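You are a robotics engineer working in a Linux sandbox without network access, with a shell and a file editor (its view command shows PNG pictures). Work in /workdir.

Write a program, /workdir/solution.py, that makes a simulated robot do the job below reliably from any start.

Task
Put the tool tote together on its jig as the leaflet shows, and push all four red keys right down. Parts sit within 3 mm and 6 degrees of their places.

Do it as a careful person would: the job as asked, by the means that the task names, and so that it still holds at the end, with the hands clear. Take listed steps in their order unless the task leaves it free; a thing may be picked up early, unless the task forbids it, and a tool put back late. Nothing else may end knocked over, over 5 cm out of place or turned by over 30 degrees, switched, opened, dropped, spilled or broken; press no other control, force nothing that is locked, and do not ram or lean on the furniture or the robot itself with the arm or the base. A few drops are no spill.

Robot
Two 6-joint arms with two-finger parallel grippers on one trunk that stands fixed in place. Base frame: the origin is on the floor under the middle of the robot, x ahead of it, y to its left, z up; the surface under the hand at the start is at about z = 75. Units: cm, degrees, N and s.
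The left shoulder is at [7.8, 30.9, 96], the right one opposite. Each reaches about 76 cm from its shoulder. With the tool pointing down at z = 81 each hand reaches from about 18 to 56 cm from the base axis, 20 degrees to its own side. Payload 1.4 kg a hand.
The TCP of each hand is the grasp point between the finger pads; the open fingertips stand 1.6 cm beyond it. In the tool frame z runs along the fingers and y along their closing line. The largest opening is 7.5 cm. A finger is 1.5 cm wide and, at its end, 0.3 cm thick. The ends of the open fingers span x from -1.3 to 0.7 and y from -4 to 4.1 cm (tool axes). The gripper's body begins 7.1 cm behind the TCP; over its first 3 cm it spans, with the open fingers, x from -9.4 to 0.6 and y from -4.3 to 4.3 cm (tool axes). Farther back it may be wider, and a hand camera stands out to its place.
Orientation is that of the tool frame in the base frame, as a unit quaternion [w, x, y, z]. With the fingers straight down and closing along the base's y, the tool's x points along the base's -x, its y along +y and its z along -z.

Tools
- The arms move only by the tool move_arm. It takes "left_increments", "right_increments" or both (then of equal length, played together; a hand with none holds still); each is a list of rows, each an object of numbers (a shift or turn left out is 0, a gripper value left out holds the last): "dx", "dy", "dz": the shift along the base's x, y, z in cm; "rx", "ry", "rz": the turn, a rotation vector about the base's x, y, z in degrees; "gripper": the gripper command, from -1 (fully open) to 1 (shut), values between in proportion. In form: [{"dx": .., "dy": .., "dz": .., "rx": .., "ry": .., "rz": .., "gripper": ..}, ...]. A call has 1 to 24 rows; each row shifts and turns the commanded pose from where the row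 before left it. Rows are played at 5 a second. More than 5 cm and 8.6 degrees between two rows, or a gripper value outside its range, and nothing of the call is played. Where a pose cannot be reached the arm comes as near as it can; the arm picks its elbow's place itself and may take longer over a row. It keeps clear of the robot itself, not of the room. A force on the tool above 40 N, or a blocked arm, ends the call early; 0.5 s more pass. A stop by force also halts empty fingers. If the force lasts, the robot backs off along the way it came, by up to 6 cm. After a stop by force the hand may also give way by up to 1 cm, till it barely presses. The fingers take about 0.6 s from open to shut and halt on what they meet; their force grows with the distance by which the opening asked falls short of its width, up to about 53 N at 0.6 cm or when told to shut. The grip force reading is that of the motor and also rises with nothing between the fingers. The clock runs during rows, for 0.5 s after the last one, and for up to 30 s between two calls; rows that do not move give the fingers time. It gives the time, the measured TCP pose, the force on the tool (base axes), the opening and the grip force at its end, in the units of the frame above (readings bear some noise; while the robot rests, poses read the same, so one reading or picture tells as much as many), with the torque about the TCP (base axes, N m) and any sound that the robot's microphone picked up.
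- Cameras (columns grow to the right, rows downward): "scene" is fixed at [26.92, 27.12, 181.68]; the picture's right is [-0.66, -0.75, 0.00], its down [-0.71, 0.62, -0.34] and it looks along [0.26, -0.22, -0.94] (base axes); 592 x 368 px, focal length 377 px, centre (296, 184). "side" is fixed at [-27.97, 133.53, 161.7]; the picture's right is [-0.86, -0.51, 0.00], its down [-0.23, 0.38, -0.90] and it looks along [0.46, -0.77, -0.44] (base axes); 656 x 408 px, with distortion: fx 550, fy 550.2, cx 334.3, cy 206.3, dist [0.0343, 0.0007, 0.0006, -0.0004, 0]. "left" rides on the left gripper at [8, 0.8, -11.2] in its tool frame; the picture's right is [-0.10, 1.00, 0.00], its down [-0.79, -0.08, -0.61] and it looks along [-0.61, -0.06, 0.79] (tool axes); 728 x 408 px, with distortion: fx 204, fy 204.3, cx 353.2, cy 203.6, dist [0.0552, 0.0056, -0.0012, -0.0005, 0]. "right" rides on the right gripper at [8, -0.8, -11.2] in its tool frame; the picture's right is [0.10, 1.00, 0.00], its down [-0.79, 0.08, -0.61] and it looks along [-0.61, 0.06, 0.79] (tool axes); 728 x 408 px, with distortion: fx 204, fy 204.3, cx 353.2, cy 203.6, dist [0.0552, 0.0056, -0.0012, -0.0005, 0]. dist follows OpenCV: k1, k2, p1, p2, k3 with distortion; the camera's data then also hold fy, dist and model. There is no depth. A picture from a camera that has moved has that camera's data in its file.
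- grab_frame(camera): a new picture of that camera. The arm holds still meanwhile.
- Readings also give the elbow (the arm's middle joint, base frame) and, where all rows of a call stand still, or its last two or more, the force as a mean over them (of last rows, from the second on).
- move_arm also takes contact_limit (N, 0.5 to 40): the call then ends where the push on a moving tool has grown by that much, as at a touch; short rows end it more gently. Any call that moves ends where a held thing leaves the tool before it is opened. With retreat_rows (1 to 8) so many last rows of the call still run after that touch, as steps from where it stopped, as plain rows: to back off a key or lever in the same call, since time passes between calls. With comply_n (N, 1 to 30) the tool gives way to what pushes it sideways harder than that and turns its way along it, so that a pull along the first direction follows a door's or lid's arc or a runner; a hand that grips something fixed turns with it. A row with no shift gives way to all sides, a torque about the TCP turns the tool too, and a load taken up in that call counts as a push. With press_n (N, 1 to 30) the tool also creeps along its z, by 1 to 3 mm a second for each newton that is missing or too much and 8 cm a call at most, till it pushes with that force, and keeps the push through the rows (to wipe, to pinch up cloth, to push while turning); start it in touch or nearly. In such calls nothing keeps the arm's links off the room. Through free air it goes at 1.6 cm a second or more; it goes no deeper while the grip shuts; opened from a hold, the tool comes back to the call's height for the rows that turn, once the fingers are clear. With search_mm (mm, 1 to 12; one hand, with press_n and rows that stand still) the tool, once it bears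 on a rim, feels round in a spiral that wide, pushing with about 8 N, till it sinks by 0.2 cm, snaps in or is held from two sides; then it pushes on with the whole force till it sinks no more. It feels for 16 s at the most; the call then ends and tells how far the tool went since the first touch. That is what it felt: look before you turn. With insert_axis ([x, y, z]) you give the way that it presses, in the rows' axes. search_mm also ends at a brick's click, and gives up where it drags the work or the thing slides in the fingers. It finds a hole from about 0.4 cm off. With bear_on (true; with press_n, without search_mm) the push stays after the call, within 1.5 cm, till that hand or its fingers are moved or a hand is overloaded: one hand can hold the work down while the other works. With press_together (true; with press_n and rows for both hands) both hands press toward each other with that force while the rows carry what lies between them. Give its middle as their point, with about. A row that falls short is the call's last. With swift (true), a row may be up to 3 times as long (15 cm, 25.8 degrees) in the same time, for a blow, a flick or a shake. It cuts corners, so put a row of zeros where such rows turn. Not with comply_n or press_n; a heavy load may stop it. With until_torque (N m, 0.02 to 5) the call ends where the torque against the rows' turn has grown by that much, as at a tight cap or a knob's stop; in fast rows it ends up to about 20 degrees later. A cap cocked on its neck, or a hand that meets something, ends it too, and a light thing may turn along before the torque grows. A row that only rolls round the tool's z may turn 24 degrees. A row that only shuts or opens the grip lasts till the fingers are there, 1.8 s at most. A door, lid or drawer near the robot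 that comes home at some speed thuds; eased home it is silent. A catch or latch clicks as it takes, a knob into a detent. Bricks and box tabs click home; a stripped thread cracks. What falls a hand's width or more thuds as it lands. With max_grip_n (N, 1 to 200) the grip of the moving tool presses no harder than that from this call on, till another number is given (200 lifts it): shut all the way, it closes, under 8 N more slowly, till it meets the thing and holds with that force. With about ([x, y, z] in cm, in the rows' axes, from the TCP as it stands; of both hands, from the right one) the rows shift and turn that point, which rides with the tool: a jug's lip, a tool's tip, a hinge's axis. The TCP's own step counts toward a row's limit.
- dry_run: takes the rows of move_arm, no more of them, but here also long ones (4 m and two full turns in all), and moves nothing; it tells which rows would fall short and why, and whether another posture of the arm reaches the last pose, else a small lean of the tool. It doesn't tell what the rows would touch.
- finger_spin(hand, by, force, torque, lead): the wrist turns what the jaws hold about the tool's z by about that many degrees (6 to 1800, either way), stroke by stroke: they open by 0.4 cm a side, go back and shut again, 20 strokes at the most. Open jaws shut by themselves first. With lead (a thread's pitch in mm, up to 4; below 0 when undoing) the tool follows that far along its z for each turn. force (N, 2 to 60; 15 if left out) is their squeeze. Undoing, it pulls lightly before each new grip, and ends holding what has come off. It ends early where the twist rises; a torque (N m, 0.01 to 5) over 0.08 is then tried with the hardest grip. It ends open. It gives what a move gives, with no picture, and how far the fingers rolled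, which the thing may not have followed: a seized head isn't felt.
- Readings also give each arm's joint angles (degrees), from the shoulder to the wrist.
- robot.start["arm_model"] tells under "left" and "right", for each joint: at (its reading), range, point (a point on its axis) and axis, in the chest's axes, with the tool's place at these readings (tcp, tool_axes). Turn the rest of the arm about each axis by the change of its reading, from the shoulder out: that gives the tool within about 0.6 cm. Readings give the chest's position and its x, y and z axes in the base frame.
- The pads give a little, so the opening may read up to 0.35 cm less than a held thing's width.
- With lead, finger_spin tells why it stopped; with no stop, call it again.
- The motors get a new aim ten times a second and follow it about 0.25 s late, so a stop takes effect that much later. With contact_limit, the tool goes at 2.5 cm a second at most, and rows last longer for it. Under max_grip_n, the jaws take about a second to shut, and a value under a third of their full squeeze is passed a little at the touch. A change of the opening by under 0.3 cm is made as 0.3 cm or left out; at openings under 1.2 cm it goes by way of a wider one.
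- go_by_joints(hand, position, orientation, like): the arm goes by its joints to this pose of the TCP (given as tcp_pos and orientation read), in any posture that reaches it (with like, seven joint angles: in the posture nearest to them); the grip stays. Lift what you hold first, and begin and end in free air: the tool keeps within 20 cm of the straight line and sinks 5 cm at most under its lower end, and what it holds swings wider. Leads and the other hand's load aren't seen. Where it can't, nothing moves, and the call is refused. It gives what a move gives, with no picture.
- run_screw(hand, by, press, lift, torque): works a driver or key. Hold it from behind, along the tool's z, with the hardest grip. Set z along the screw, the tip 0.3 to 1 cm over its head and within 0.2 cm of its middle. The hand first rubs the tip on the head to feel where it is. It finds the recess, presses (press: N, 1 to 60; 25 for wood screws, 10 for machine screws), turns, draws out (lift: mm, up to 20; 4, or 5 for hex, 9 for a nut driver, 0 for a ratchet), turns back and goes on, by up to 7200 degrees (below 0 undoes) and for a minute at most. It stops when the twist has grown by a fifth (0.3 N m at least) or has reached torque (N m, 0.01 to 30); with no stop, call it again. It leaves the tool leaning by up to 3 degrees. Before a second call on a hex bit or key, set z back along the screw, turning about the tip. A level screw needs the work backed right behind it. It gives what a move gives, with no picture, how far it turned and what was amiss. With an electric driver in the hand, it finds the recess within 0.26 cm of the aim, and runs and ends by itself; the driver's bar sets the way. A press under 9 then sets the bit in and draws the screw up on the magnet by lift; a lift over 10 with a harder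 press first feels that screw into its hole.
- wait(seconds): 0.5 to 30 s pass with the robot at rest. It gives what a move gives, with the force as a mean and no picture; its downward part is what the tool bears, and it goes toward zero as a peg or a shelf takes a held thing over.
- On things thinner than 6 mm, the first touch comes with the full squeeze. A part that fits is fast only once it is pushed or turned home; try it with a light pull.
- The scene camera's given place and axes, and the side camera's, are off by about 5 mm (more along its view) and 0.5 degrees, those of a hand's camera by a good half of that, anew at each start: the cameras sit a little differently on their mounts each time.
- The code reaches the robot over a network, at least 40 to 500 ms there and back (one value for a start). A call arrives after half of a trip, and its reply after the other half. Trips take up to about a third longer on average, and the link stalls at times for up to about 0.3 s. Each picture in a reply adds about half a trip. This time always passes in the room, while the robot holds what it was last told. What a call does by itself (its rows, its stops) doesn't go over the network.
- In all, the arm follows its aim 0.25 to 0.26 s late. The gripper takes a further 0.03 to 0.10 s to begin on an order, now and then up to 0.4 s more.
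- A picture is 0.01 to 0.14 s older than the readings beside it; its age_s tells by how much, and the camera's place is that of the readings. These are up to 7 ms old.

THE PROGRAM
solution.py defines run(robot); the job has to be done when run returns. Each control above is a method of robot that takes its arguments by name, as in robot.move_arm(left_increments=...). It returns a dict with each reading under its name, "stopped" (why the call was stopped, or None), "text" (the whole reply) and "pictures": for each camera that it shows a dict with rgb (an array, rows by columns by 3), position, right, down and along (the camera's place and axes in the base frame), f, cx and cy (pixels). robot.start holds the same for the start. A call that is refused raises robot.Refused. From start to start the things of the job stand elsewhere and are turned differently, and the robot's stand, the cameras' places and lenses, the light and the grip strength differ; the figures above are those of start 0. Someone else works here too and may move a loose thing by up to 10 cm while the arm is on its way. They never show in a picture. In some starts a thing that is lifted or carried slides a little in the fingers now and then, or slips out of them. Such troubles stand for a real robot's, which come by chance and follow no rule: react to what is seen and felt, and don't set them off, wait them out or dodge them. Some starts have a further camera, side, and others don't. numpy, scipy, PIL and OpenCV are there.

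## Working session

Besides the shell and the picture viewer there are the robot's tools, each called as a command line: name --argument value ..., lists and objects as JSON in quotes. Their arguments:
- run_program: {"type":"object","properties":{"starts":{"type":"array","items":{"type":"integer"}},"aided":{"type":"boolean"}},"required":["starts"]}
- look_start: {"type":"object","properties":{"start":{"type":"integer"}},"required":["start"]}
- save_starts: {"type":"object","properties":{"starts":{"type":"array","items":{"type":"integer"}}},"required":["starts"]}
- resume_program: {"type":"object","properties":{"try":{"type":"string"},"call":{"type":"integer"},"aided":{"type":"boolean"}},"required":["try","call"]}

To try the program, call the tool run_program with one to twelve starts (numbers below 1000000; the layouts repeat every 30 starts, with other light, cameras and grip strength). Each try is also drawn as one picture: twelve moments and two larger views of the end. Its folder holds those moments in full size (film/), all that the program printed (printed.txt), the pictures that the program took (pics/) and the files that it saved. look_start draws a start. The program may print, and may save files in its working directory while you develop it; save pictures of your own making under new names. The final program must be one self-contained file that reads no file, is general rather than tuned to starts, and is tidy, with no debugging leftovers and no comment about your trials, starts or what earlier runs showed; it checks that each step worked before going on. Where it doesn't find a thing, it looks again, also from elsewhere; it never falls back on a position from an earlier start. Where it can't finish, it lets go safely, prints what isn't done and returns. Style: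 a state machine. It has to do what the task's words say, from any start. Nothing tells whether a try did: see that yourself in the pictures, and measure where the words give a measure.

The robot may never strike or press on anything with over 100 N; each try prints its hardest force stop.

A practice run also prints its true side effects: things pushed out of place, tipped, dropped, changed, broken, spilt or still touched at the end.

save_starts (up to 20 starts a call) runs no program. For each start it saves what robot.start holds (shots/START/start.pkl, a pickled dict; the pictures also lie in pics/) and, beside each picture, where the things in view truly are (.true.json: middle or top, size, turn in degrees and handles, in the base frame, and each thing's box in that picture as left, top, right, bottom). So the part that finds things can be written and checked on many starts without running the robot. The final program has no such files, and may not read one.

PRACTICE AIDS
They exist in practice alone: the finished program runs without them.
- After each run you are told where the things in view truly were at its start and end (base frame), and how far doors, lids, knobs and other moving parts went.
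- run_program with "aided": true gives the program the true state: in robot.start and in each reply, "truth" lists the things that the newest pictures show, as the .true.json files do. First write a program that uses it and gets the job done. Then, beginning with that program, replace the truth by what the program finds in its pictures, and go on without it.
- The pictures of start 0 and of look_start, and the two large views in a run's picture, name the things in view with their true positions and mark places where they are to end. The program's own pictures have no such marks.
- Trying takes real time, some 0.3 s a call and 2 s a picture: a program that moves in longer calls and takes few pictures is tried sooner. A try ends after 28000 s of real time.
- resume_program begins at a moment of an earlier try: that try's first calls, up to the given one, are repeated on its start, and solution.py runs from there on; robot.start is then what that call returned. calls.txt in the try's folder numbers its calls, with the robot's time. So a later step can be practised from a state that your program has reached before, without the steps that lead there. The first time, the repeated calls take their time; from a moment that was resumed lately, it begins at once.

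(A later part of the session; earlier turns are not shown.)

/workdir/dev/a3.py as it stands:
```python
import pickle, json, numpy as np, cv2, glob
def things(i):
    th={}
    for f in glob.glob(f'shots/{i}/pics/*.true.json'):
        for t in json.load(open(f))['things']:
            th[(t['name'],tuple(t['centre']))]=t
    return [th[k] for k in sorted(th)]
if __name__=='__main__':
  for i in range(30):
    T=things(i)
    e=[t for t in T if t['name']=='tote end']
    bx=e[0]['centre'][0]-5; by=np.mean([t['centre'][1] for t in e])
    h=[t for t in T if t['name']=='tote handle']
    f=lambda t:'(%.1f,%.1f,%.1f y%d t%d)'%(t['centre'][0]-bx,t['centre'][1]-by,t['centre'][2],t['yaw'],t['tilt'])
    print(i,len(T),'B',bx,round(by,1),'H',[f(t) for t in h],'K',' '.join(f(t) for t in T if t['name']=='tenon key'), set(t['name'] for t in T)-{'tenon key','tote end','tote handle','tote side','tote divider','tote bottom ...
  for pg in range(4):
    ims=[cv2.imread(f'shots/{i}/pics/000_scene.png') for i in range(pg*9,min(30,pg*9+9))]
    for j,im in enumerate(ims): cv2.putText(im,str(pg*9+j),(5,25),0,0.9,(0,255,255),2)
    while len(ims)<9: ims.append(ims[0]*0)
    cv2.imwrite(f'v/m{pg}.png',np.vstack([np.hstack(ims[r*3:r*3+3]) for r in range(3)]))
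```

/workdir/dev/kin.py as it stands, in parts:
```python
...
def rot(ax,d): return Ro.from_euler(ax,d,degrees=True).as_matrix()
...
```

View /workdir/v/a.png

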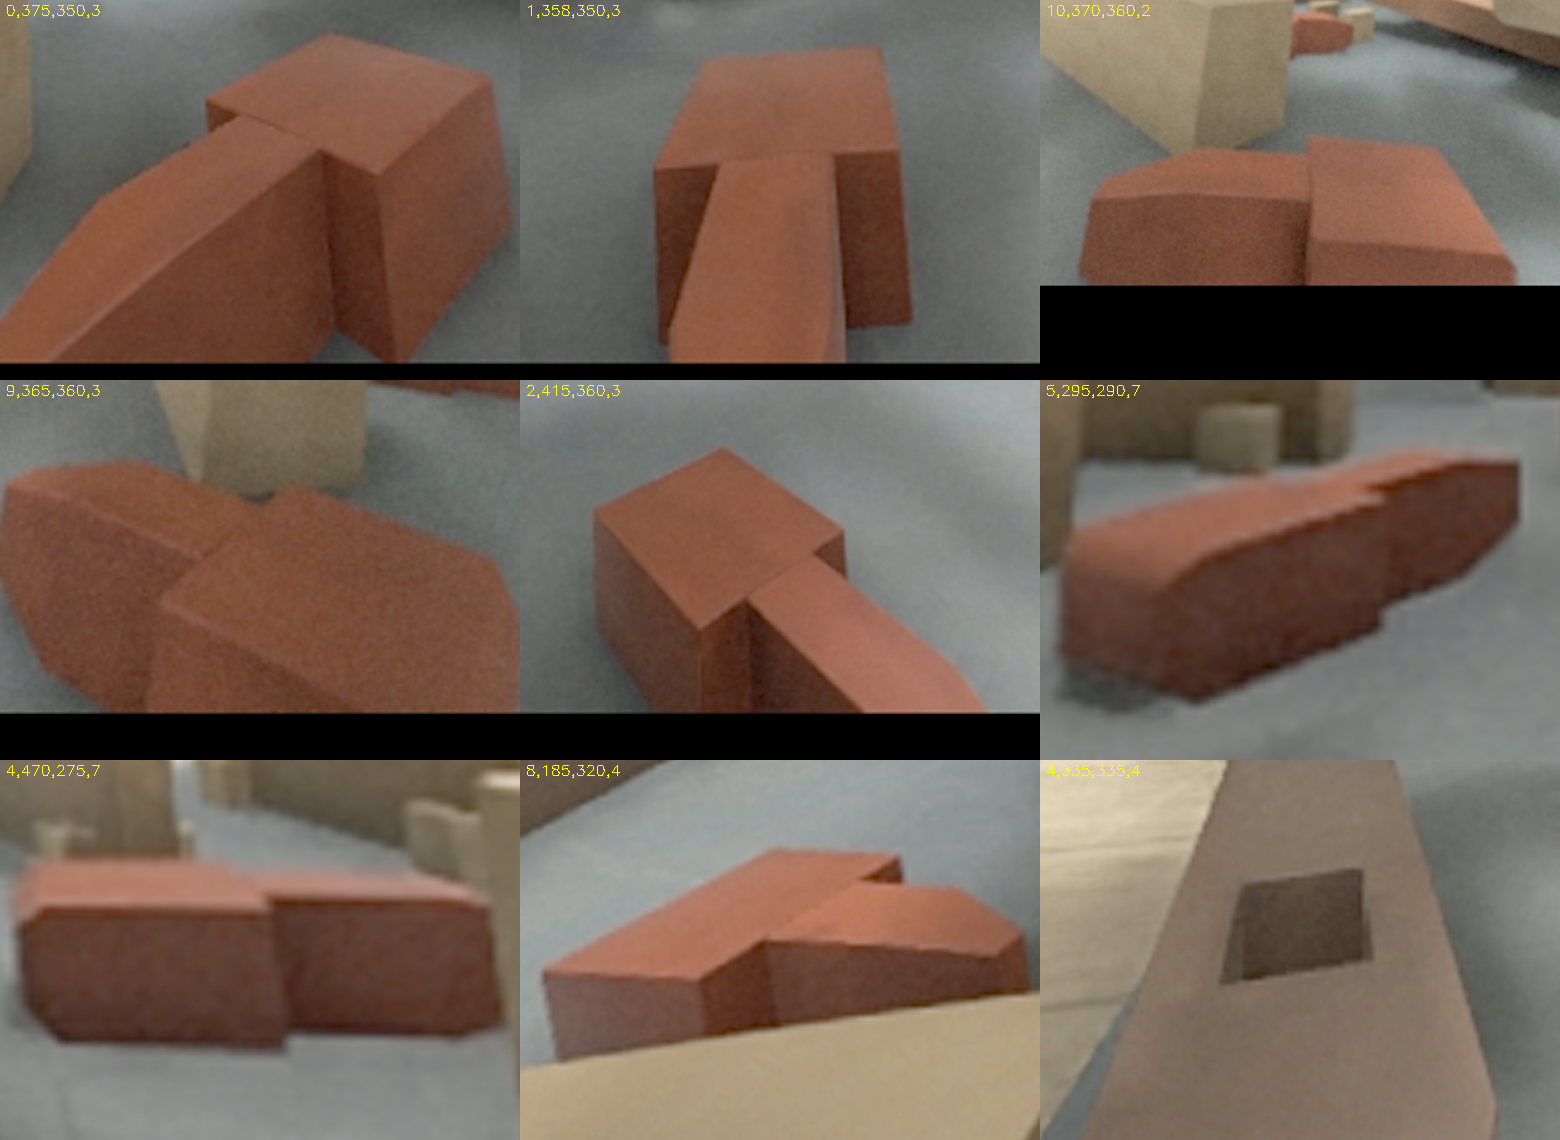

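```bash
cd /workdir
cat > dev/geo.py <<'E'
import numpy as np, cv2, itertools
from kin import *
def box(x0,x1,y0,y1,z0,z1):
    return np.array([[-1,0,0,-x0],[1,0,0,x1],[0,-1,0,-y0],[0,1,0,y1],[0,0,-1,-z0],[0,0,1,z1]],float)
def bevel(solid,axes,a,b,mirror=((1,1),)):
    """cut off what lies beyond the line a-b in the plane of two axes (side away from the solid's middle)"""
    out=[solid]; mid=np.array([(solid[2*i+1,3]-solid[2*i,3])/2 for i in axes])
    for m in mirror:
        p,q=np.multiply(a,m),np.multiply(b,m)
        n=np.array([q[1]-p[1],p[0]-q[0]]); n=n/np.linalg.norm(n)
        if n@(mid-p)>0: n=-n
        row=np.zeros(4); row[list(axes)]=n; row[3]=n@p; out.append(row[None])
    return np.vstack(out)
BOTH=((1,1),(-1,1)); ALL=((1,1),(-1,1),(1,-1),(-1,-1))
def corners(s):
    idx=np.array(list(itertools.combinations(range(len(s)),3)))
    A=s[idx,:3]; ok=np.abs(np.linalg.det(A))>1e-6
    v=np.linalg.solve(A[ok],s[idx[ok],3][...,None])[...,0]
    return v[(v@s[:,:3].T<=s[:,3]+1e-7).all(1)]
def solidly(s):
    v=corners(s)
    return len(v)>3 and (s[:,3]-v.mean(0)@s[:,:3].T).min()>1e-3
def carve(solid,holes):
    pieces=[solid]
    for h in holes:
        new=[]
        for p in pieces:
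            if not solidly(np.vstack([p,h])): new.append(p); continue
            for row in h:
                part=np.vstack([p,-row])
                if solidly(part): new.append(prune(part))
                p=np.vstack([p,row])
        pieces=new
    return pieces
def prune(s):
    v=np.unique(corners(s).round(7),axis=0)
    s=s[(np.abs(v@s[:,:3].T-s[:,3])<1e-6).sum(0)>=3]
    return s[np.sort(np.unique(s.round(7),axis=0,return_index=True)[1])]
class Shape:
    def __init__(s,pieces,mat,step=0.25,edges=True):
        s.mat=mat; n=max(len(p) for p in pieces)
        s.pl=np.array([np.vstack([p]+[p[:1]]*(n-len(p))) for p in pieces])
        if not edges: return
        V=[corners(p) for p in pieces]; s.verts=np.unique(np.vstack(V).round(6),axis=0)
        s.lo,s.hi=s.verts.min(0),s.verts.max(0)
        P,T,L,I=[],[],[],[]
        for k,(p,v) in enumerate(zip(pieces,V)):
            on=np.abs(v@p[:,:3].T-p[:,3])<1e-6
            for i,j in itertools.combinations(range(len(p)),2):
                w=v[on[:,i]&on[:,j]]; d=np.cross(p[i,:3],p[j,:3])
                if len(w)<2 or np.linalg.norm(d)<1e-6: continue
                d/=np.linalg.norm(d); t=w@d; ln=t.max()-t.min()
                if ln<0.1: continue
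                m=max(1,int(round(ln/step)))
                P.append(w[t.argmin()]+np.outer((np.arange(m)+.5)/m*ln,d)); T+=[d]*m; L+=[ln/m]*m; I+=[(k,i,j)]*m
        P,T,L,I=np.vstack(P),np.array(T),np.array(L),np.array(I)
        a=s.pl[I[:,0],I[:,1],:3]; b=np.cross(T,a); ang=(np.arange(72)+.5)*np.pi/36
        ring=P[:,None]+.01*(a[:,None]*np.cos(ang)[:,None]+b[:,None]*np.sin(ang)[:,None])
        fill=(s.depth(ring.reshape(-1,3))<0).reshape(-1,72).sum(1)
        keep=(np.abs(fill-36)>1)&(fill<70)
        from scipy.spatial import cKDTree
        for i,j in cKDTree(P).query_pairs(step*.6):
            if keep[i] and keep[j] and abs(T[i]@T[j])>.999 and np.linalg.norm(np.cross(P[i]-P[j],T[i]))<1e-4: keep[j]=False
        s.P,s.T,s.L,s.I,s.fill=P[keep],T[keep],L[keep],I[keep],fill[keep]*5
    def depth(s,X):
        out=np.full(len(X),1e9)
        for p in s.pl: out=np.minimum(out,(X@p[:,:3].T-p[:,3]).max(1))
        return out
    def cast(s,o,d):
        """distance along rays from o and outward normal of the face met"""
        t=np.full(len(d),np.inf); N=np.zeros((len(d),3))
        with np.errstate(divide='ignore',invalid='ignore'):
            a,b=(s.lo-o)/d,(s.hi-o)/d
            near,far=np.minimum(a,b).max(1),np.maximum(a,b).min(1)
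            k=np.nonzero((near<=far)&(far>0))[0]
            if not len(k): return t,N
            den=np.einsum('nk,pqk->npq',d[k],s.pl[:,:,:3],optimize=True); num=s.pl[:,:,3]-s.pl[:,:,:3]@o
            x=num/den
        ent=np.where(den<0,x,-np.inf); j=ent.argmax(2); tin=ent.max(2); tout=np.where(den>=0,x,np.inf).min(2)
        tin=np.where((tin<=tout)&(tin>0),tin,np.inf); p=tin.argmin(1); r=np.arange(len(k))
        t[k]=tin[r,p]; N[k]=s.pl[p,j[r,p],:3]
        return t,N
def pose(R=None,p=(0,0,0)):
    T=np.eye(4); T[:3,3]=p
    if R is not None: T[:3,:3]=R
    return T
def inv(T): return pose(T[:3,:3].T,-T[:3,:3].T@T[:3,3])
def app(T,X): return X@T[:3,:3].T+T[:3,3]
class View:
    def __init__(s,pic):
        s.rgb=pic['rgb']; s.h,s.w=s.rgb.shape[:2]
        s.f=np.array([pic['f'],pic.get('fy',pic['f'])]); s.c=np.array([pic['cx'],pic['cy']])-0.5
        s.k=np.array(pic['dist']) if pic.get('dist') is not None else np.zeros(5)
        R=np.array([pic['right'],pic['down'],pic['along']]).T; u,_,vt=np.linalg.svd(R)
        s.read=pose(u@vt,pic['position']); s.T=s.read.copy()
        s.log=cv2.GaussianBlur(np.log(s.rgb.astype(np.float32)+12),(0,0),0.6)
    def warp(s,x):
        k1,k2,p1,p2,k3=s.k; a,b=x[...,0],x[...,1]; r=a*a+b*b; g=1+r*(k1+r*(k2+r*k3))
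        return np.stack([a*g+2*p1*a*b+p2*(r+2*a*a),b*g+p1*(r+2*b*b)+2*p2*a*b],-1)
    def pix(s,C): return s.warp(C[...,:2]/np.maximum(C[...,2:],.05))*s.f+s.c
    def ray(s,u):
        y=(u-s.c)/s.f; x=y.copy()
        for _ in range(12): x=x+0.7*(y-s.warp(x))
        return np.concatenate([x,np.ones(x.shape[:-1]+(1,))],-1)
    def proj(s,X): return s.pix(app(inv(s.T),np.asarray(X,float)))
def cast(bodies,o,d):
    t=np.full(len(d),np.inf); who=np.full(len(d),-1); N=np.zeros((len(d),3))
    for i,(sh,T) in enumerate(bodies):
        R=T[:3,:3]; ti,Ni=sh.cast((o-T[:3,3])@R,d@R); k=ti<t
        t[k]=ti[k]; who[k]=i; N[k]=Ni[k]@R.T
    return t,who,N
def visible(v,bodies,which=None,gap=3):
    out=[]
    Ci=inv(v.T)
    for i,(sh,T) in enumerate(bodies):
        if which is not None and i not in which: continue
        M=Ci@T; C=app(M,sh.P); u=v.pix(C); u2=v.pix(C+.01*sh.T@M[:3,:3].T)
        tn=(u2-u)*100; ln=np.linalg.norm(tn,axis=1)
        ok=(C[:,2]>1)&(u[:,0]>2)&(u[:,0]<v.w-3)&(u[:,1]>2)&(u[:,1]<v.h-3)&(ln>1e-3)
        if gap:
            c=np.floor(np.cumsum(np.minimum(ln*sh.L/gap,1)*ok)); ok&=np.diff(c,prepend=0)>0
        k=np.nonzero(ok)[0]
        out.append((np.full(len(k),i),k,app(T,sh.P[k]),u[k],tn[k]/ln[k,None]))
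    b,k,X,u,tn=[np.concatenate(a) for a in zip(*out)]
    o=v.T[:3,3]; d=X-o; r=np.linalg.norm(d,axis=1)
    ok=cast(bodies,o,d/r[:,None])[0]>r-.03
    return b[ok],k[ok],X[ok],u[ok],np.c_[-tn[ok,1],tn[ok,0]]
E
cat > dev/model.py <<'E'
from geo import *
PAR=dict(b_sh=10.0,b_tw=1.8,b_th=1.2,b_h0=11.4,b_h1=12.8,b_hw=.55,b_cx=.3,b_cy=.5,b_cz=.0,
 c_y0=5.1,c_y1=6.1,c_x=4.5,j_x=5.0,j_y=5.0,f_x0=5.6,f_x1=6.6,f_y=4.0,
 e_top=2.6,e_sh=9.4,e_g0=4.4,e_g1=5.55,e_gd=.5,e_gz=3.8,e_mw=1.9,e_m0=2.5,e_m1=3.9,e_hw=1.2,e_h0=11.1,e_h1=12.9,e_fw=4.0,e_fh=.8,
 s_g=3.3,s_gw=.48,s_gd=.4,s_c=.3,s_cz=.6,s_tc=.15,d_c=.3,d_cz=.6,d_tc=.15,
 h_h0=11.4,h_h1=12.8,h_hw=.55,h_c=.3,h_cl=.6,h_cz=.2,
 k_hl=2.2,k_sw=.5,k_st=.69,k_tz=1.4,k_tw=.2,k_tt=.35,k_tt2=.35,k_c=.3,k_tz2=1.4,
 r_x=1.4,r_y=9.1,r_z=3.1,r_hx=.6,r_hy=.78,r_cy=26.5,r_cx=-10.,
 l_x0=10.0,l_x1=13.0,l_y=10.0,l_cy=0.,
 eh_0=3.8,eh_1=5.8,eh_z=1.0,eh_t=1.25,dh_0=2.9,dh_1=3.8,dh_z=1.0,dh_t=.95,sh_0=6.0,sh_1=7.0,sh_z=1.0,sh_t=1.05)
class NS:
    def __init__(s,d): s.__dict__.update(d)
def pieces(P):
    p=NS(P); o={}
    z0=3.8-p.b_th
    ten=bevel(box(-p.b_tw,p.b_tw,-15,15,z0,3.8),(0,1),(p.b_tw-p.b_cx,15),(p.b_tw,15-p.b_cy),ALL)
    o['bottom']=carve(ten,[box(-p.b_hw,p.b_hw,p.b_h0,p.b_h1,0,9),box(-p.b_hw,p.b_hw,-p.b_h1,-p.b_h0,0,9),box(-9,9,-p.b_sh,p.b_sh,0,9)])+[box(-5.5,5.5,-p.b_sh,p.b_sh,z0,3.8),box(-p.c_x,p.c_x,p.c_y0,p.c_y1,1.5,z0),box(-p.c_x,p.c_x,-p.c_y1,-p.c_y0,1.5,z0)]
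    j=[box(-p.j_x,p.j_x,-p.j_y,p.j_y,0,z0),box(p.f_x0,p.f_x1,-p.f_y,p.f_y,0,3.3),box(-p.f_x1,-p.f_x0,-p.f_y,p.f_y,0,3.3)]
    j+=carve(box(p.r_cx-p.r_x,p.r_cx+p.r_x,p.r_cy-p.r_y,p.r_cy+p.r_y,0,p.r_z),[box(p.r_cx-p.r_hx,p.r_cx+p.r_hx,p.r_cy+y-p.r_hy,p.r_cy+y+p.r_hy,-1,9) for y in (-7.2,-2.4,2.4,7.2)])
    for cx,cy,t,a,b,z,t1 in [(5,22.2,.75,p.eh_0,p.eh_1,p.eh_z,p.eh_t),(5,-22.2,.75,p.eh_0,p.eh_1,p.eh_z,p.eh_t),(5,29,.45,p.dh_0,p.dh_1,p.dh_z,p.dh_t),(5,34.5,.45,p.dh_0,p.dh_1,p.dh_z,p.dh_t),(0,-30,.55,p.sh_0,p.sh_1,p.sh_z,p.sh_t),(0,-36,.55,p.sh_0,p.sh_1,p.sh_z,p.sh_t)]:
        for x0,x1 in ((a,b),(-b,-a)):
            for y0,y1 in ((t,t1),(-t1,-t)): j.append(box(cx+x0,cx+x1,cy+y0,cy+y1,0,z))
    o['jig']=j
    o['board']=[box(-20,15,-46,46,-1.1,0)]
    o['label']=[box(p.l_x0,p.l_x1,p.l_cy-p.l_y,p.l_cy+p.l_y,0,.02)]
    # end: x width, y thickness (grooves toward -y), z up from foot
    e=bevel(box(-6.6,6.6,-.7,.7,0,14.6),(0,2),(p.e_top,14.6),(6.6,p.e_sh),BOTH)
    o['end']=carve(e,[box(p.e_g0,p.e_g1,-2,-.7+p.e_gd,p.e_gz,20),box(-p.e_g1,-p.e_g0,-2,-.7+p.e_gd,p.e_gz,20),box(-p.e_fw,p.e_fw,-2,2,-1,p.e_fh),box(-p.e_mw,p.e_mw,-2,2,p.e_m0,p.e_m1),box(-p.e_hw,p.e_hw,-2,2,p.e_h0,p.e_h1)])
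    s=bevel(bevel(box(-10.45,10.45,-.5,.5,0,5),(0,2),(10.45-p.s_c,0),(10.45,p.s_cz),BOTH),(1,2),(.5-p.s_tc,5),(.5,5-p.s_tc),BOTH)
    o['side']=carve(s,[box(g-p.s_gw,g+p.s_gw,-2,-.5+p.s_gd,-1,9) for g in(-p.s_g,p.s_g)])
    o['divider']=[bevel(bevel(box(-4.85,4.85,-.4,.4,0,4.8),(0,2),(4.85-p.d_c,0),(4.85,p.d_cz),BOTH),(1,2),(.4-p.d_tc,4.8),(.4,4.8-p.d_tc),BOTH)]
    h=bevel(bevel(box(-15,15,-1.1,1.1,-.8,.8),(0,1),(15,1.1-p.h_c),(15-p.h_cl,1.1),ALL),(0,2),(15,.8-p.h_cz),(15-p.h_cl,.8),ALL)
    o['handle']=carve(h,[box(p.h_h0,p.h_h1,-p.h_hw,p.h_hw,-2,2),box(-p.h_h1,-p.h_h0,-p.h_hw,p.h_hw,-2,2)])
    # key: x width, y thickness, z toward the head
    k=bevel(box(-p.k_sw,p.k_sw,-p.k_st,p.k_st,-2.6,2.6-p.k_hl),(0,2),(p.k_tw,-2.6),(p.k_sw,-2.6+p.k_tz),BOTH)
    k=bevel(bevel(k,(1,2),(p.k_tt,-2.6),(p.k_st,-2.6+p.k_tz2)),(1,2),(-p.k_tt2,-2.6),(-p.k_st,-2.6+p.k_tz2))
    o['key']=[k,bevel(box(-1.1,1.1,-.7,.7,2.6-p.k_hl,2.6),(1,2),(.7-p.k_c,2.6),(.7,2.6-p.k_c),BOTH)]
    return o
MAT=dict(bottom='pine',jig='pine',board='blue',label='white',end='cherry',side='pine',divider='pine',handle='walnut',key='red')
def shapes(P,edges=True): return {k:Shape(v,MAT[k],step=.6 if k=='board' else .15 if k=='key' else .25,edges=edges) for k,v in pieces(P).items()}
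def layout(T):
    """bodies (name, pose) in base frame from a truth list"""
    e=[t for t in T if t['name']=='tote end']
    B=np.array([e[0]['centre'][0]-5,np.mean([t['centre'][1] for t in e]),76.1]); J=pose(None,B)
    o=[(n,J.copy()) for n in('board','jig','label','bottom')]
    o+=[('end',J@pose(None,(5,22.2,0))),('end',J@pose(rot('z',180),(5,-22.2,0))),('side',J@pose(None,(0,-30,0))),('side',J@pose(rot('z',180),(0,-36,0))),('divider',J@pose(None,(5,29,0))),('divider',J@pose(None,(5,34.5,0)))]
    for t in T:
        if t['name']=='tote handle': o.append(('handle',pose(rot('z',t['yaw']),t['centre'])))
    for t in T:
        if t['name']=='tenon key': o.append(('key',pose(rot('z',t['yaw']+90)@rot('x',-90) if t['tilt']>45 else np.eye(3),t['centre'])))
    return o
def overlay(v,bodies,sc=2,flip=True,pts=None):
    im=cv2.resize((255*(v.rgb[:,:,::-1]/255.)**.75).astype(np.uint8),None,fx=sc,fy=sc,interpolation=cv2.INTER_CUBIC)
    b,k,X,u,n=visible(v,bodies,gap=2)
    for x in ((u+.5)*sc-.5).round().astype(int): im[x[1],x[0]]=(0,255,0); 
    if sc>=2:
        for x in ((u+.5)*sc-.5).round().astype(int): im[x[1]:x[1]+2,x[0]:x[0]+2]=(0,255,0)
    return np.ascontiguousarray(im[::-1,::-1]) if flip else im
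E
cat > dev/a5.py <<'E'
import sys,time; sys.path.insert(0,'dev')
from model import *
from a3 import things
t=time.time(); S=shapes(PAR); print(time.time()-t,{k:(s.pl.shape,len(s.P)) for k,s in S.items()})
bod=[(S[n],T) for n,T in layout(things(0))]
L=pickle.load(open('runs/004_start0/log.pkl','rb'))
t=time.time(); ims=[overlay(View(L[i]['pic']),bod,1) for i in (0,6,24,26)]; print(time.time()-t)
cv2.imwrite('v/a.png',np.vstack([np.hstack(ims[:2]),np.hstack(ims[2:])]))
E
python3 dev/a5.py
```

```text
0.915930986404419 {'bottom': ((11, 7, 4), 1192), 'jig': ((34, 6, 4), 2600), 'board': ((1, 6, 4), 852), 'label': ((1, 6, 4), 368), 'end': ((15, 7, 4), 964), 'side': ((5, 9, 4), 772), 'divider': ((1, 10, 4), 324), 'handle': ((7, 10, 4), 724), 'key': ((2, 10, 4), 346)}
0.15131211280822754
```

View /workdir/v/a.png

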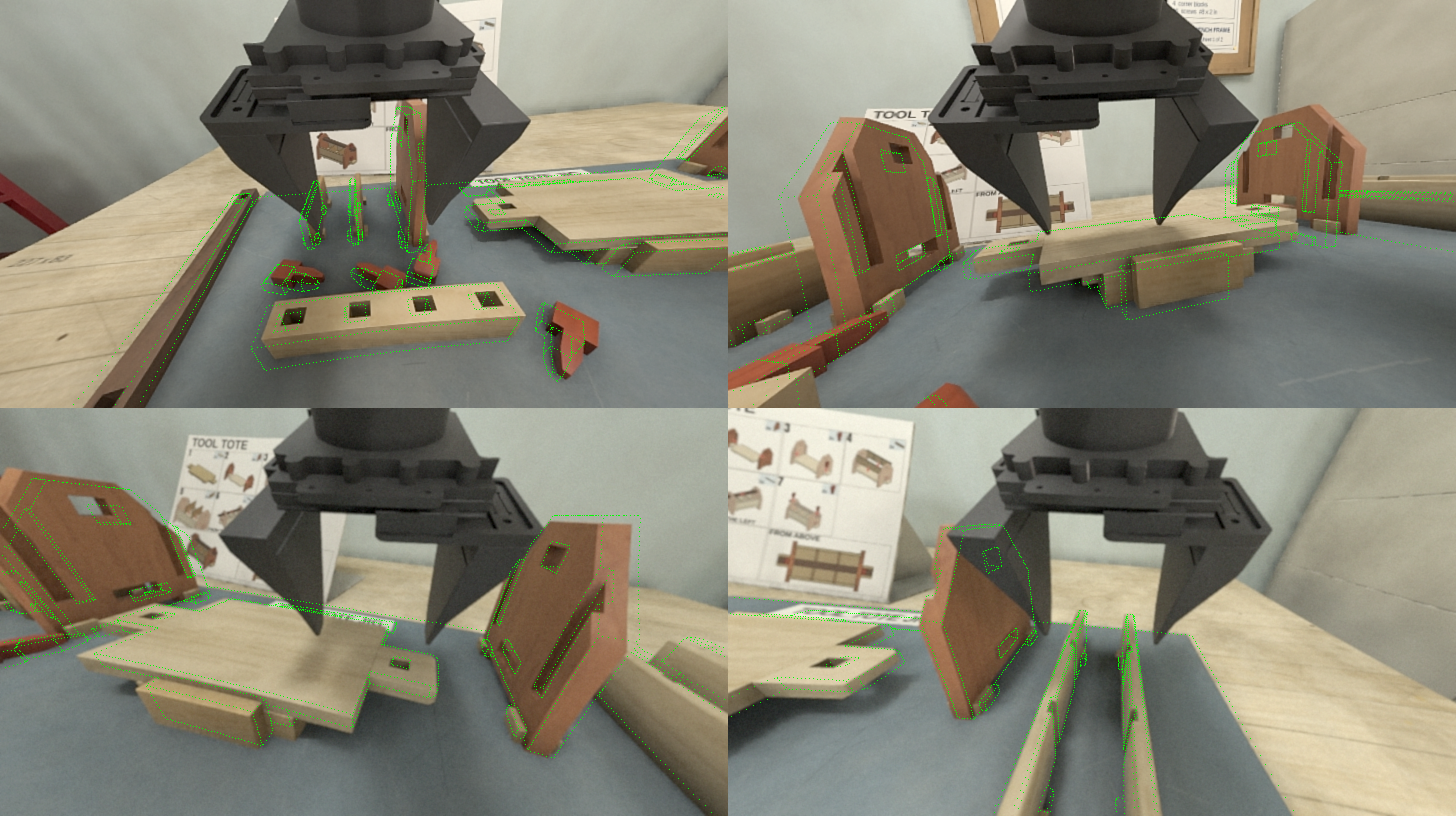

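```bash
cd /workdir; cat > dev/edge.py <<'E'
from geo import *
# colour features: (log R - log G, log G - log B, mean log)
TONE=dict(blue=(-.10,-.06,-.35),pine=(.14,.33,.15),cherry=(.48,.36,-.35),red=(.72,.30,-.45),walnut=(.26,.20,-.6),white=(.03,.06,.55),black=(0,0,-1.0))
MIX=np.array([[1,0,1/3],[-1,1,1/3],[0,-1,1/3]],np.float32)
GAIN=np.array([2.,2.,1.])
def sample(img,u):
    sh=u.shape[:-1]; u=u.reshape(len(u),-1,2).astype(np.float32)
    return cv2.remap(img,u[...,0],u[...,1],cv2.INTER_LINEAR,borderMode=cv2.BORDER_REPLICATE).reshape(sh+img.shape[2:])
def expect(v,bodies,u,n):
    side=[]
    for sg in (-1,1):
        d=v.ray(u+sg*1.2*n)@v.T[:3,:3].T
        t,who,N=cast(bodies,v.T[:3,3],d)
        tone=np.array([TONE[b[0].mat] for b in bodies]+[(0,0,0)])[who]
        tone[:,2]+=.45*(N[:,2]-1)
        side.append((tone,who>=0,N))
    return side
def scores(v,bodies,u,n,R,step=.5):
    if not hasattr(v,'ft'): v.ft=v.log@MIX
    s=np.arange(-R-1,R+1+1e-6,step); tn=np.c_[n[:,1],-n[:,0]]
    pts=u[:,None]+s[None,:,None]*n[:,None]
    prof=sum(sample(v.ft,pts+a*tn[:,None]) for a in(-1.5,0,1.5))/3
    m=int(round(1/step)); G=(prof[:,2*m:]-prof[:,:-2*m])*GAIN; s=s[m:-m]
    (a,ha,Na),(b,hb,Nb)=expect(v,bodies,u,n)
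    E=(b-a)*GAIN; known=ha&hb
    ch=np.linalg.norm(E[:,:2],axis=1); mag=np.linalg.norm(G,axis=2)
    e2=E[:,:2]/np.maximum(ch,1e-6)[:,None]
    gc=np.einsum('nsk,nk->ns',G[...,:2],e2)
    diff=np.maximum(gc,0); diff=np.minimum(np.sqrt(diff**2+G[...,2]**2),2.5*diff)
    same=np.where((np.abs(E[:,2])>.25)[:,None],np.maximum(G[...,2]*np.sign(E[:,2:]),0),np.abs(G[...,2]))
    same=np.maximum(same-.5*np.linalg.norm(G[...,:2],axis=2),0)
    S=np.where((known&(ch>.15))[:,None],diff,np.where(known[:,None],same,mag))
    flat=known&(ch<=.15)&((Na*Nb).sum(1)>.98)&(np.abs(E[:,2])<.1)
    S[flat]*=.5
    if getattr(v,'mask',None) is not None: S*=sample(v.mask,pts[:,m:-m])<.01
    return s,S
def peaks(s,S,K=3,floor=.05):
    a,b,c=S[:,:-2],S[:,1:-1],S[:,2:]
    ok=(b>a)&(b>=c)&(b>floor)&(a>0)&(c>0); val=np.where(ok,b,0)
    off=s[1:-1]+(s[1]-s[0])*np.where(ok,.5*(a-c)/np.minimum(a-2*b+c,-1e-9),0)
    j=np.argsort(-val,axis=1)[:,:K]
    return np.take_along_axis(off,j,1),np.take_along_axis(val,j,1)
def nudge(T,x): return pose(rv(x[3:])@T[:3,:3],T[:3,3]+x[:3])
def apart(T,T0): return np.r_[T[:3,3]-T0[:3,3],lg(T[:3,:3]@T0[:3,:3].T)]
def slope(v,X,n):
    """pixel shift along n per shift of X"""
    u=v.proj(X); return np.stack([((v.proj(X+.01*e)-u)*n).sum(1)*100 for e in np.eye(3)],1)
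def choose(cur,off,val,sig):
    r=off-cur[:,None]; w=np.minimum(val,.35)/.35*(val/np.maximum(val[:,:1],1e-6))**.5/(1+(r/sig)**2)**2
    j=w.argmax(1); i=np.arange(len(j))
    return r[i,j],w[i,j]
E
cat > dev/ba.py <<'E'
import sys,time,os; sys.path.insert(0,'dev')
from model import *
from edge import *
from a3 import things
import model
def gripmask(L,cam):
    A=np.array([l['pic']['rgb'] for l in L if l['cam']==cam]).astype(float)
    m=((np.percentile(A.max(3),85,axis=0)<85)&(np.percentile(np.ptp(A,axis=3),85,axis=0)<14)).astype(np.uint8)
    m=cv2.morphologyEx(m,cv2.MORPH_OPEN,np.ones((3,3))); m=cv2.morphologyEx(m,cv2.MORPH_CLOSE,np.ones((7,7)))
    return cv2.dilate(m,np.ones((7,7))).astype(np.float32)
def load():
    L4=pickle.load(open('runs/004_start0/log.pkl','rb')); L5=pickle.load(open('runs/005_start0/log.pkl','rb'))
    L=[l for i,l in enumerate(L4) if l['cam']!='side' and i not in(16,)]+[l for i,l in enumerate(L5) if i in(0,1,2,3,4,5,6,11,12)]
    M={c:gripmask(L,c) for c in('left','right')}
    V=[]
    for l in L:
        v=View(l['pic']); v.mask=M[l['cam']]; v.l=l; V.append(v)
    return V
def camfit(v,bod,sched=((24,8),(14,4),(8,2),(4,1),(3,.7))):
    T0=v.read; W=np.diag([1/.5**2]*3+[1/.05**2]*3)*10
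    for R,sig in sched:
        b,k,X,u,n=visible(v,bod); s,S=scores(v,bod,u,n,R,1 if R>6 else .5); off,val=peaks(s,S)
        for it in range(5):
            cur=((v.proj(X)-u)*n).sum(1); r,w=choose(cur,off,val,sig)
            g=slope(v,X,n); J=-np.c_[g,np.cross(X-v.T[:3,3],g)]; w=w/sig**2
            v.T=nudge(v.T,np.linalg.solve((J.T*w)@J+W,J.T@(w*r)-W@apart(v.T,T0)))
    return np.mean((np.abs(r)<1)[val[:,0]>0])
if __name__=='__main__':
    V=load(); S=shapes(PAR); lay=layout(things(0)); bod=[(S[n],T) for n,T in lay]
    for i,v in enumerate(V):
        t=time.time(); q=camfit(v,bod); e=apart(v.T,v.read)
        print(i,v.l['cam'],v.l['tag'],round(q,2),e[:3].round(2),np.degrees(e[3:]).round(1),'cam',np.degrees(e[3:]@v.T[:3,:3]).round(1),round(time.time()-t,2))
    pickle.dump((PAR,lay,[v.T for v in V]),open('dev/ba.pkl','wb'))
    ims=[overlay(V[i],bod,1) for i in (0,3,4,6,11,12,13,14)]
    cv2.imwrite('v/a.png',np.vstack([np.hstack(ims[i:i+2]) for i in range(0,8,2)]))
E
export OMP_NUM_THREADS=1; python3 dev/ba.py
```

```text
0 left [44, 20, 86] 0 20 0.73 [ 0.3  -0.25 -0.02] [1.3 1.8 1.7] cam [1.9 2.  0.1] 0.24
1 left [42, 7, 81] -20 10 0.57 [ 0.23 -0.08  0.07] [1.9 0.9 1.5] cam [1.7 2.  0. ] 0.31
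2 left [50, 3, 84] -45 30 0.71 [ 0.14 -0.22 -0.09] [2.4 1.7 1.5] cam [ 3.   1.3 -0.3] 0.17
3 left [46, -2, 83] -10 45 0.71 [ 0.36  0.17 -0.38] [1.7 1.  1.5] cam [1.5 1.6 1.2] 0.23
4 left [54, 25, 86] -70 40 0.64 [-0.16 -0.31 -0.05] [1.1 2.8 1.3] cam [ 2.   0.6 -2.6] 0.19
5 left [54, 24, 85] 0 30 0.73 [ 0.22 -0.27 -0.12] [0.6 1.8 1.6] cam [ 1.9  1.6 -0.2] 0.16
6 left [48, 36, 82] 0 15 0.69 [ 0.34 -0.5   0.01] [0.4 2.1 1.5] cam [ 2.2  1.3 -0.7] 0.18
7 left [53, -14, 86] -65 55 0.77 [-0.08  0.16 -0.39] [2.4 2.2 1.6] cam [ 3.2  1.4 -1. ] 0.12
8 left [30, 43, 98] 0 0 0.83 [ 0.39 -0.51  0.05] [0.2 1.9 1.2] cam [ 1.9  0.7 -1. ] 0.19
9 right [53, 6, 88] 65 50 0.6 [-0.35  0.37  0.32] [-1.3  0.3 -1.9] cam [ 1.5 -1.8 -0.2] 0.15
10 right [51, -7, 86] 20 30 0.63 [-0.11  0.51  0.04] [-1.  -0.7 -1.4] cam [-0.2 -1.7 -0.6] 0.24
11 right [50, -17, 84] 10 25 0.63 [-0.    0.47  0.09] [-1.1 -0.5 -1.4] cam [-0.1 -1.8 -0.4] 0.26
12 right [51, -40, 86] 0 25 0.66 [-0.05  0.54  0.01] [-1.1  0.  -1.6] cam [ 0.2 -1.9 -0.2] 0.17
13 right [45, -39, 85] -50 30 0.73 [ 0.05  0.34 -0.19] [-1.1 -0.7 -1.6] cam [-1.2 -1.6  0.4] 0.13
14 right [52, -24, 92] -30 35 0.65 [ 0.04  0.44 -0.35] [-1.8 -0.4 -0.9] cam [-1.  -1.4 -1.1] 0.16
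15 right [46, -14, 82.5] 20 48 0.65 [-0.07  0.35  0.2 ] [-0.4 -0.3 -1.9] cam [ 0.1 -1.9 -0.4] 0.25
16 left [33, 7.3, 80.5] 0 58 0.67 [ 0.33  0.06 -0.17] [1.1 1.5 1.4] cam [1.6 1.2 1.2] 0.21
17 left [35, 11, 80.5] -45 58 0.71 [ 0.14 -0.02 -0.14] [1.7 2.5 1.5] cam [ 3.   1.3 -0.5] 0.16
18 left [40, 14, 82.5] -80 55 0.54 [0.04 0.11 0.21] [ 0.7 -1.4  1. ] cam [0.6 0.9 1.5] 0.14
19 left [47, 9, 83] -25 55 0.6 [0.12 0.33 0.  ] [-0.8  2.9 -0.1] cam [ 2.1 -0.2 -2.1] 0.15
20 left [31, 36, 81] 0 60 0.7 [ 0.28 -0.54 -0.17] [-1.7  2.3  1.5] cam [ 2.3  1.6 -1.6] 0.15
21 left [36, 43, 81] -70 60 0.74 [-0.17 -0.44  0.01] [0.4 3.2 0.5] cam [ 1.4  0.8 -2.9] 0.17
22 left [47, 25, 82.5] 5 60 0.72 [ 0.24 -0.36 -0.25] [-0.5  2.   1.7] cam [ 2.1  1.6 -0.3] 0.09
23 right [43, -40, 85] 0 50 0.73 [-0.04  0.52  0.  ] [ 0.1  0.1 -2. ] cam [ 0.2 -2.   0.2] 0.13
24 right [37, -40, 81] 0 65 0.66 [0.1  0.25 0.09] [ 0.5  0.2 -1.2] cam [ 0.3 -1.3  0.2] 0.13
```

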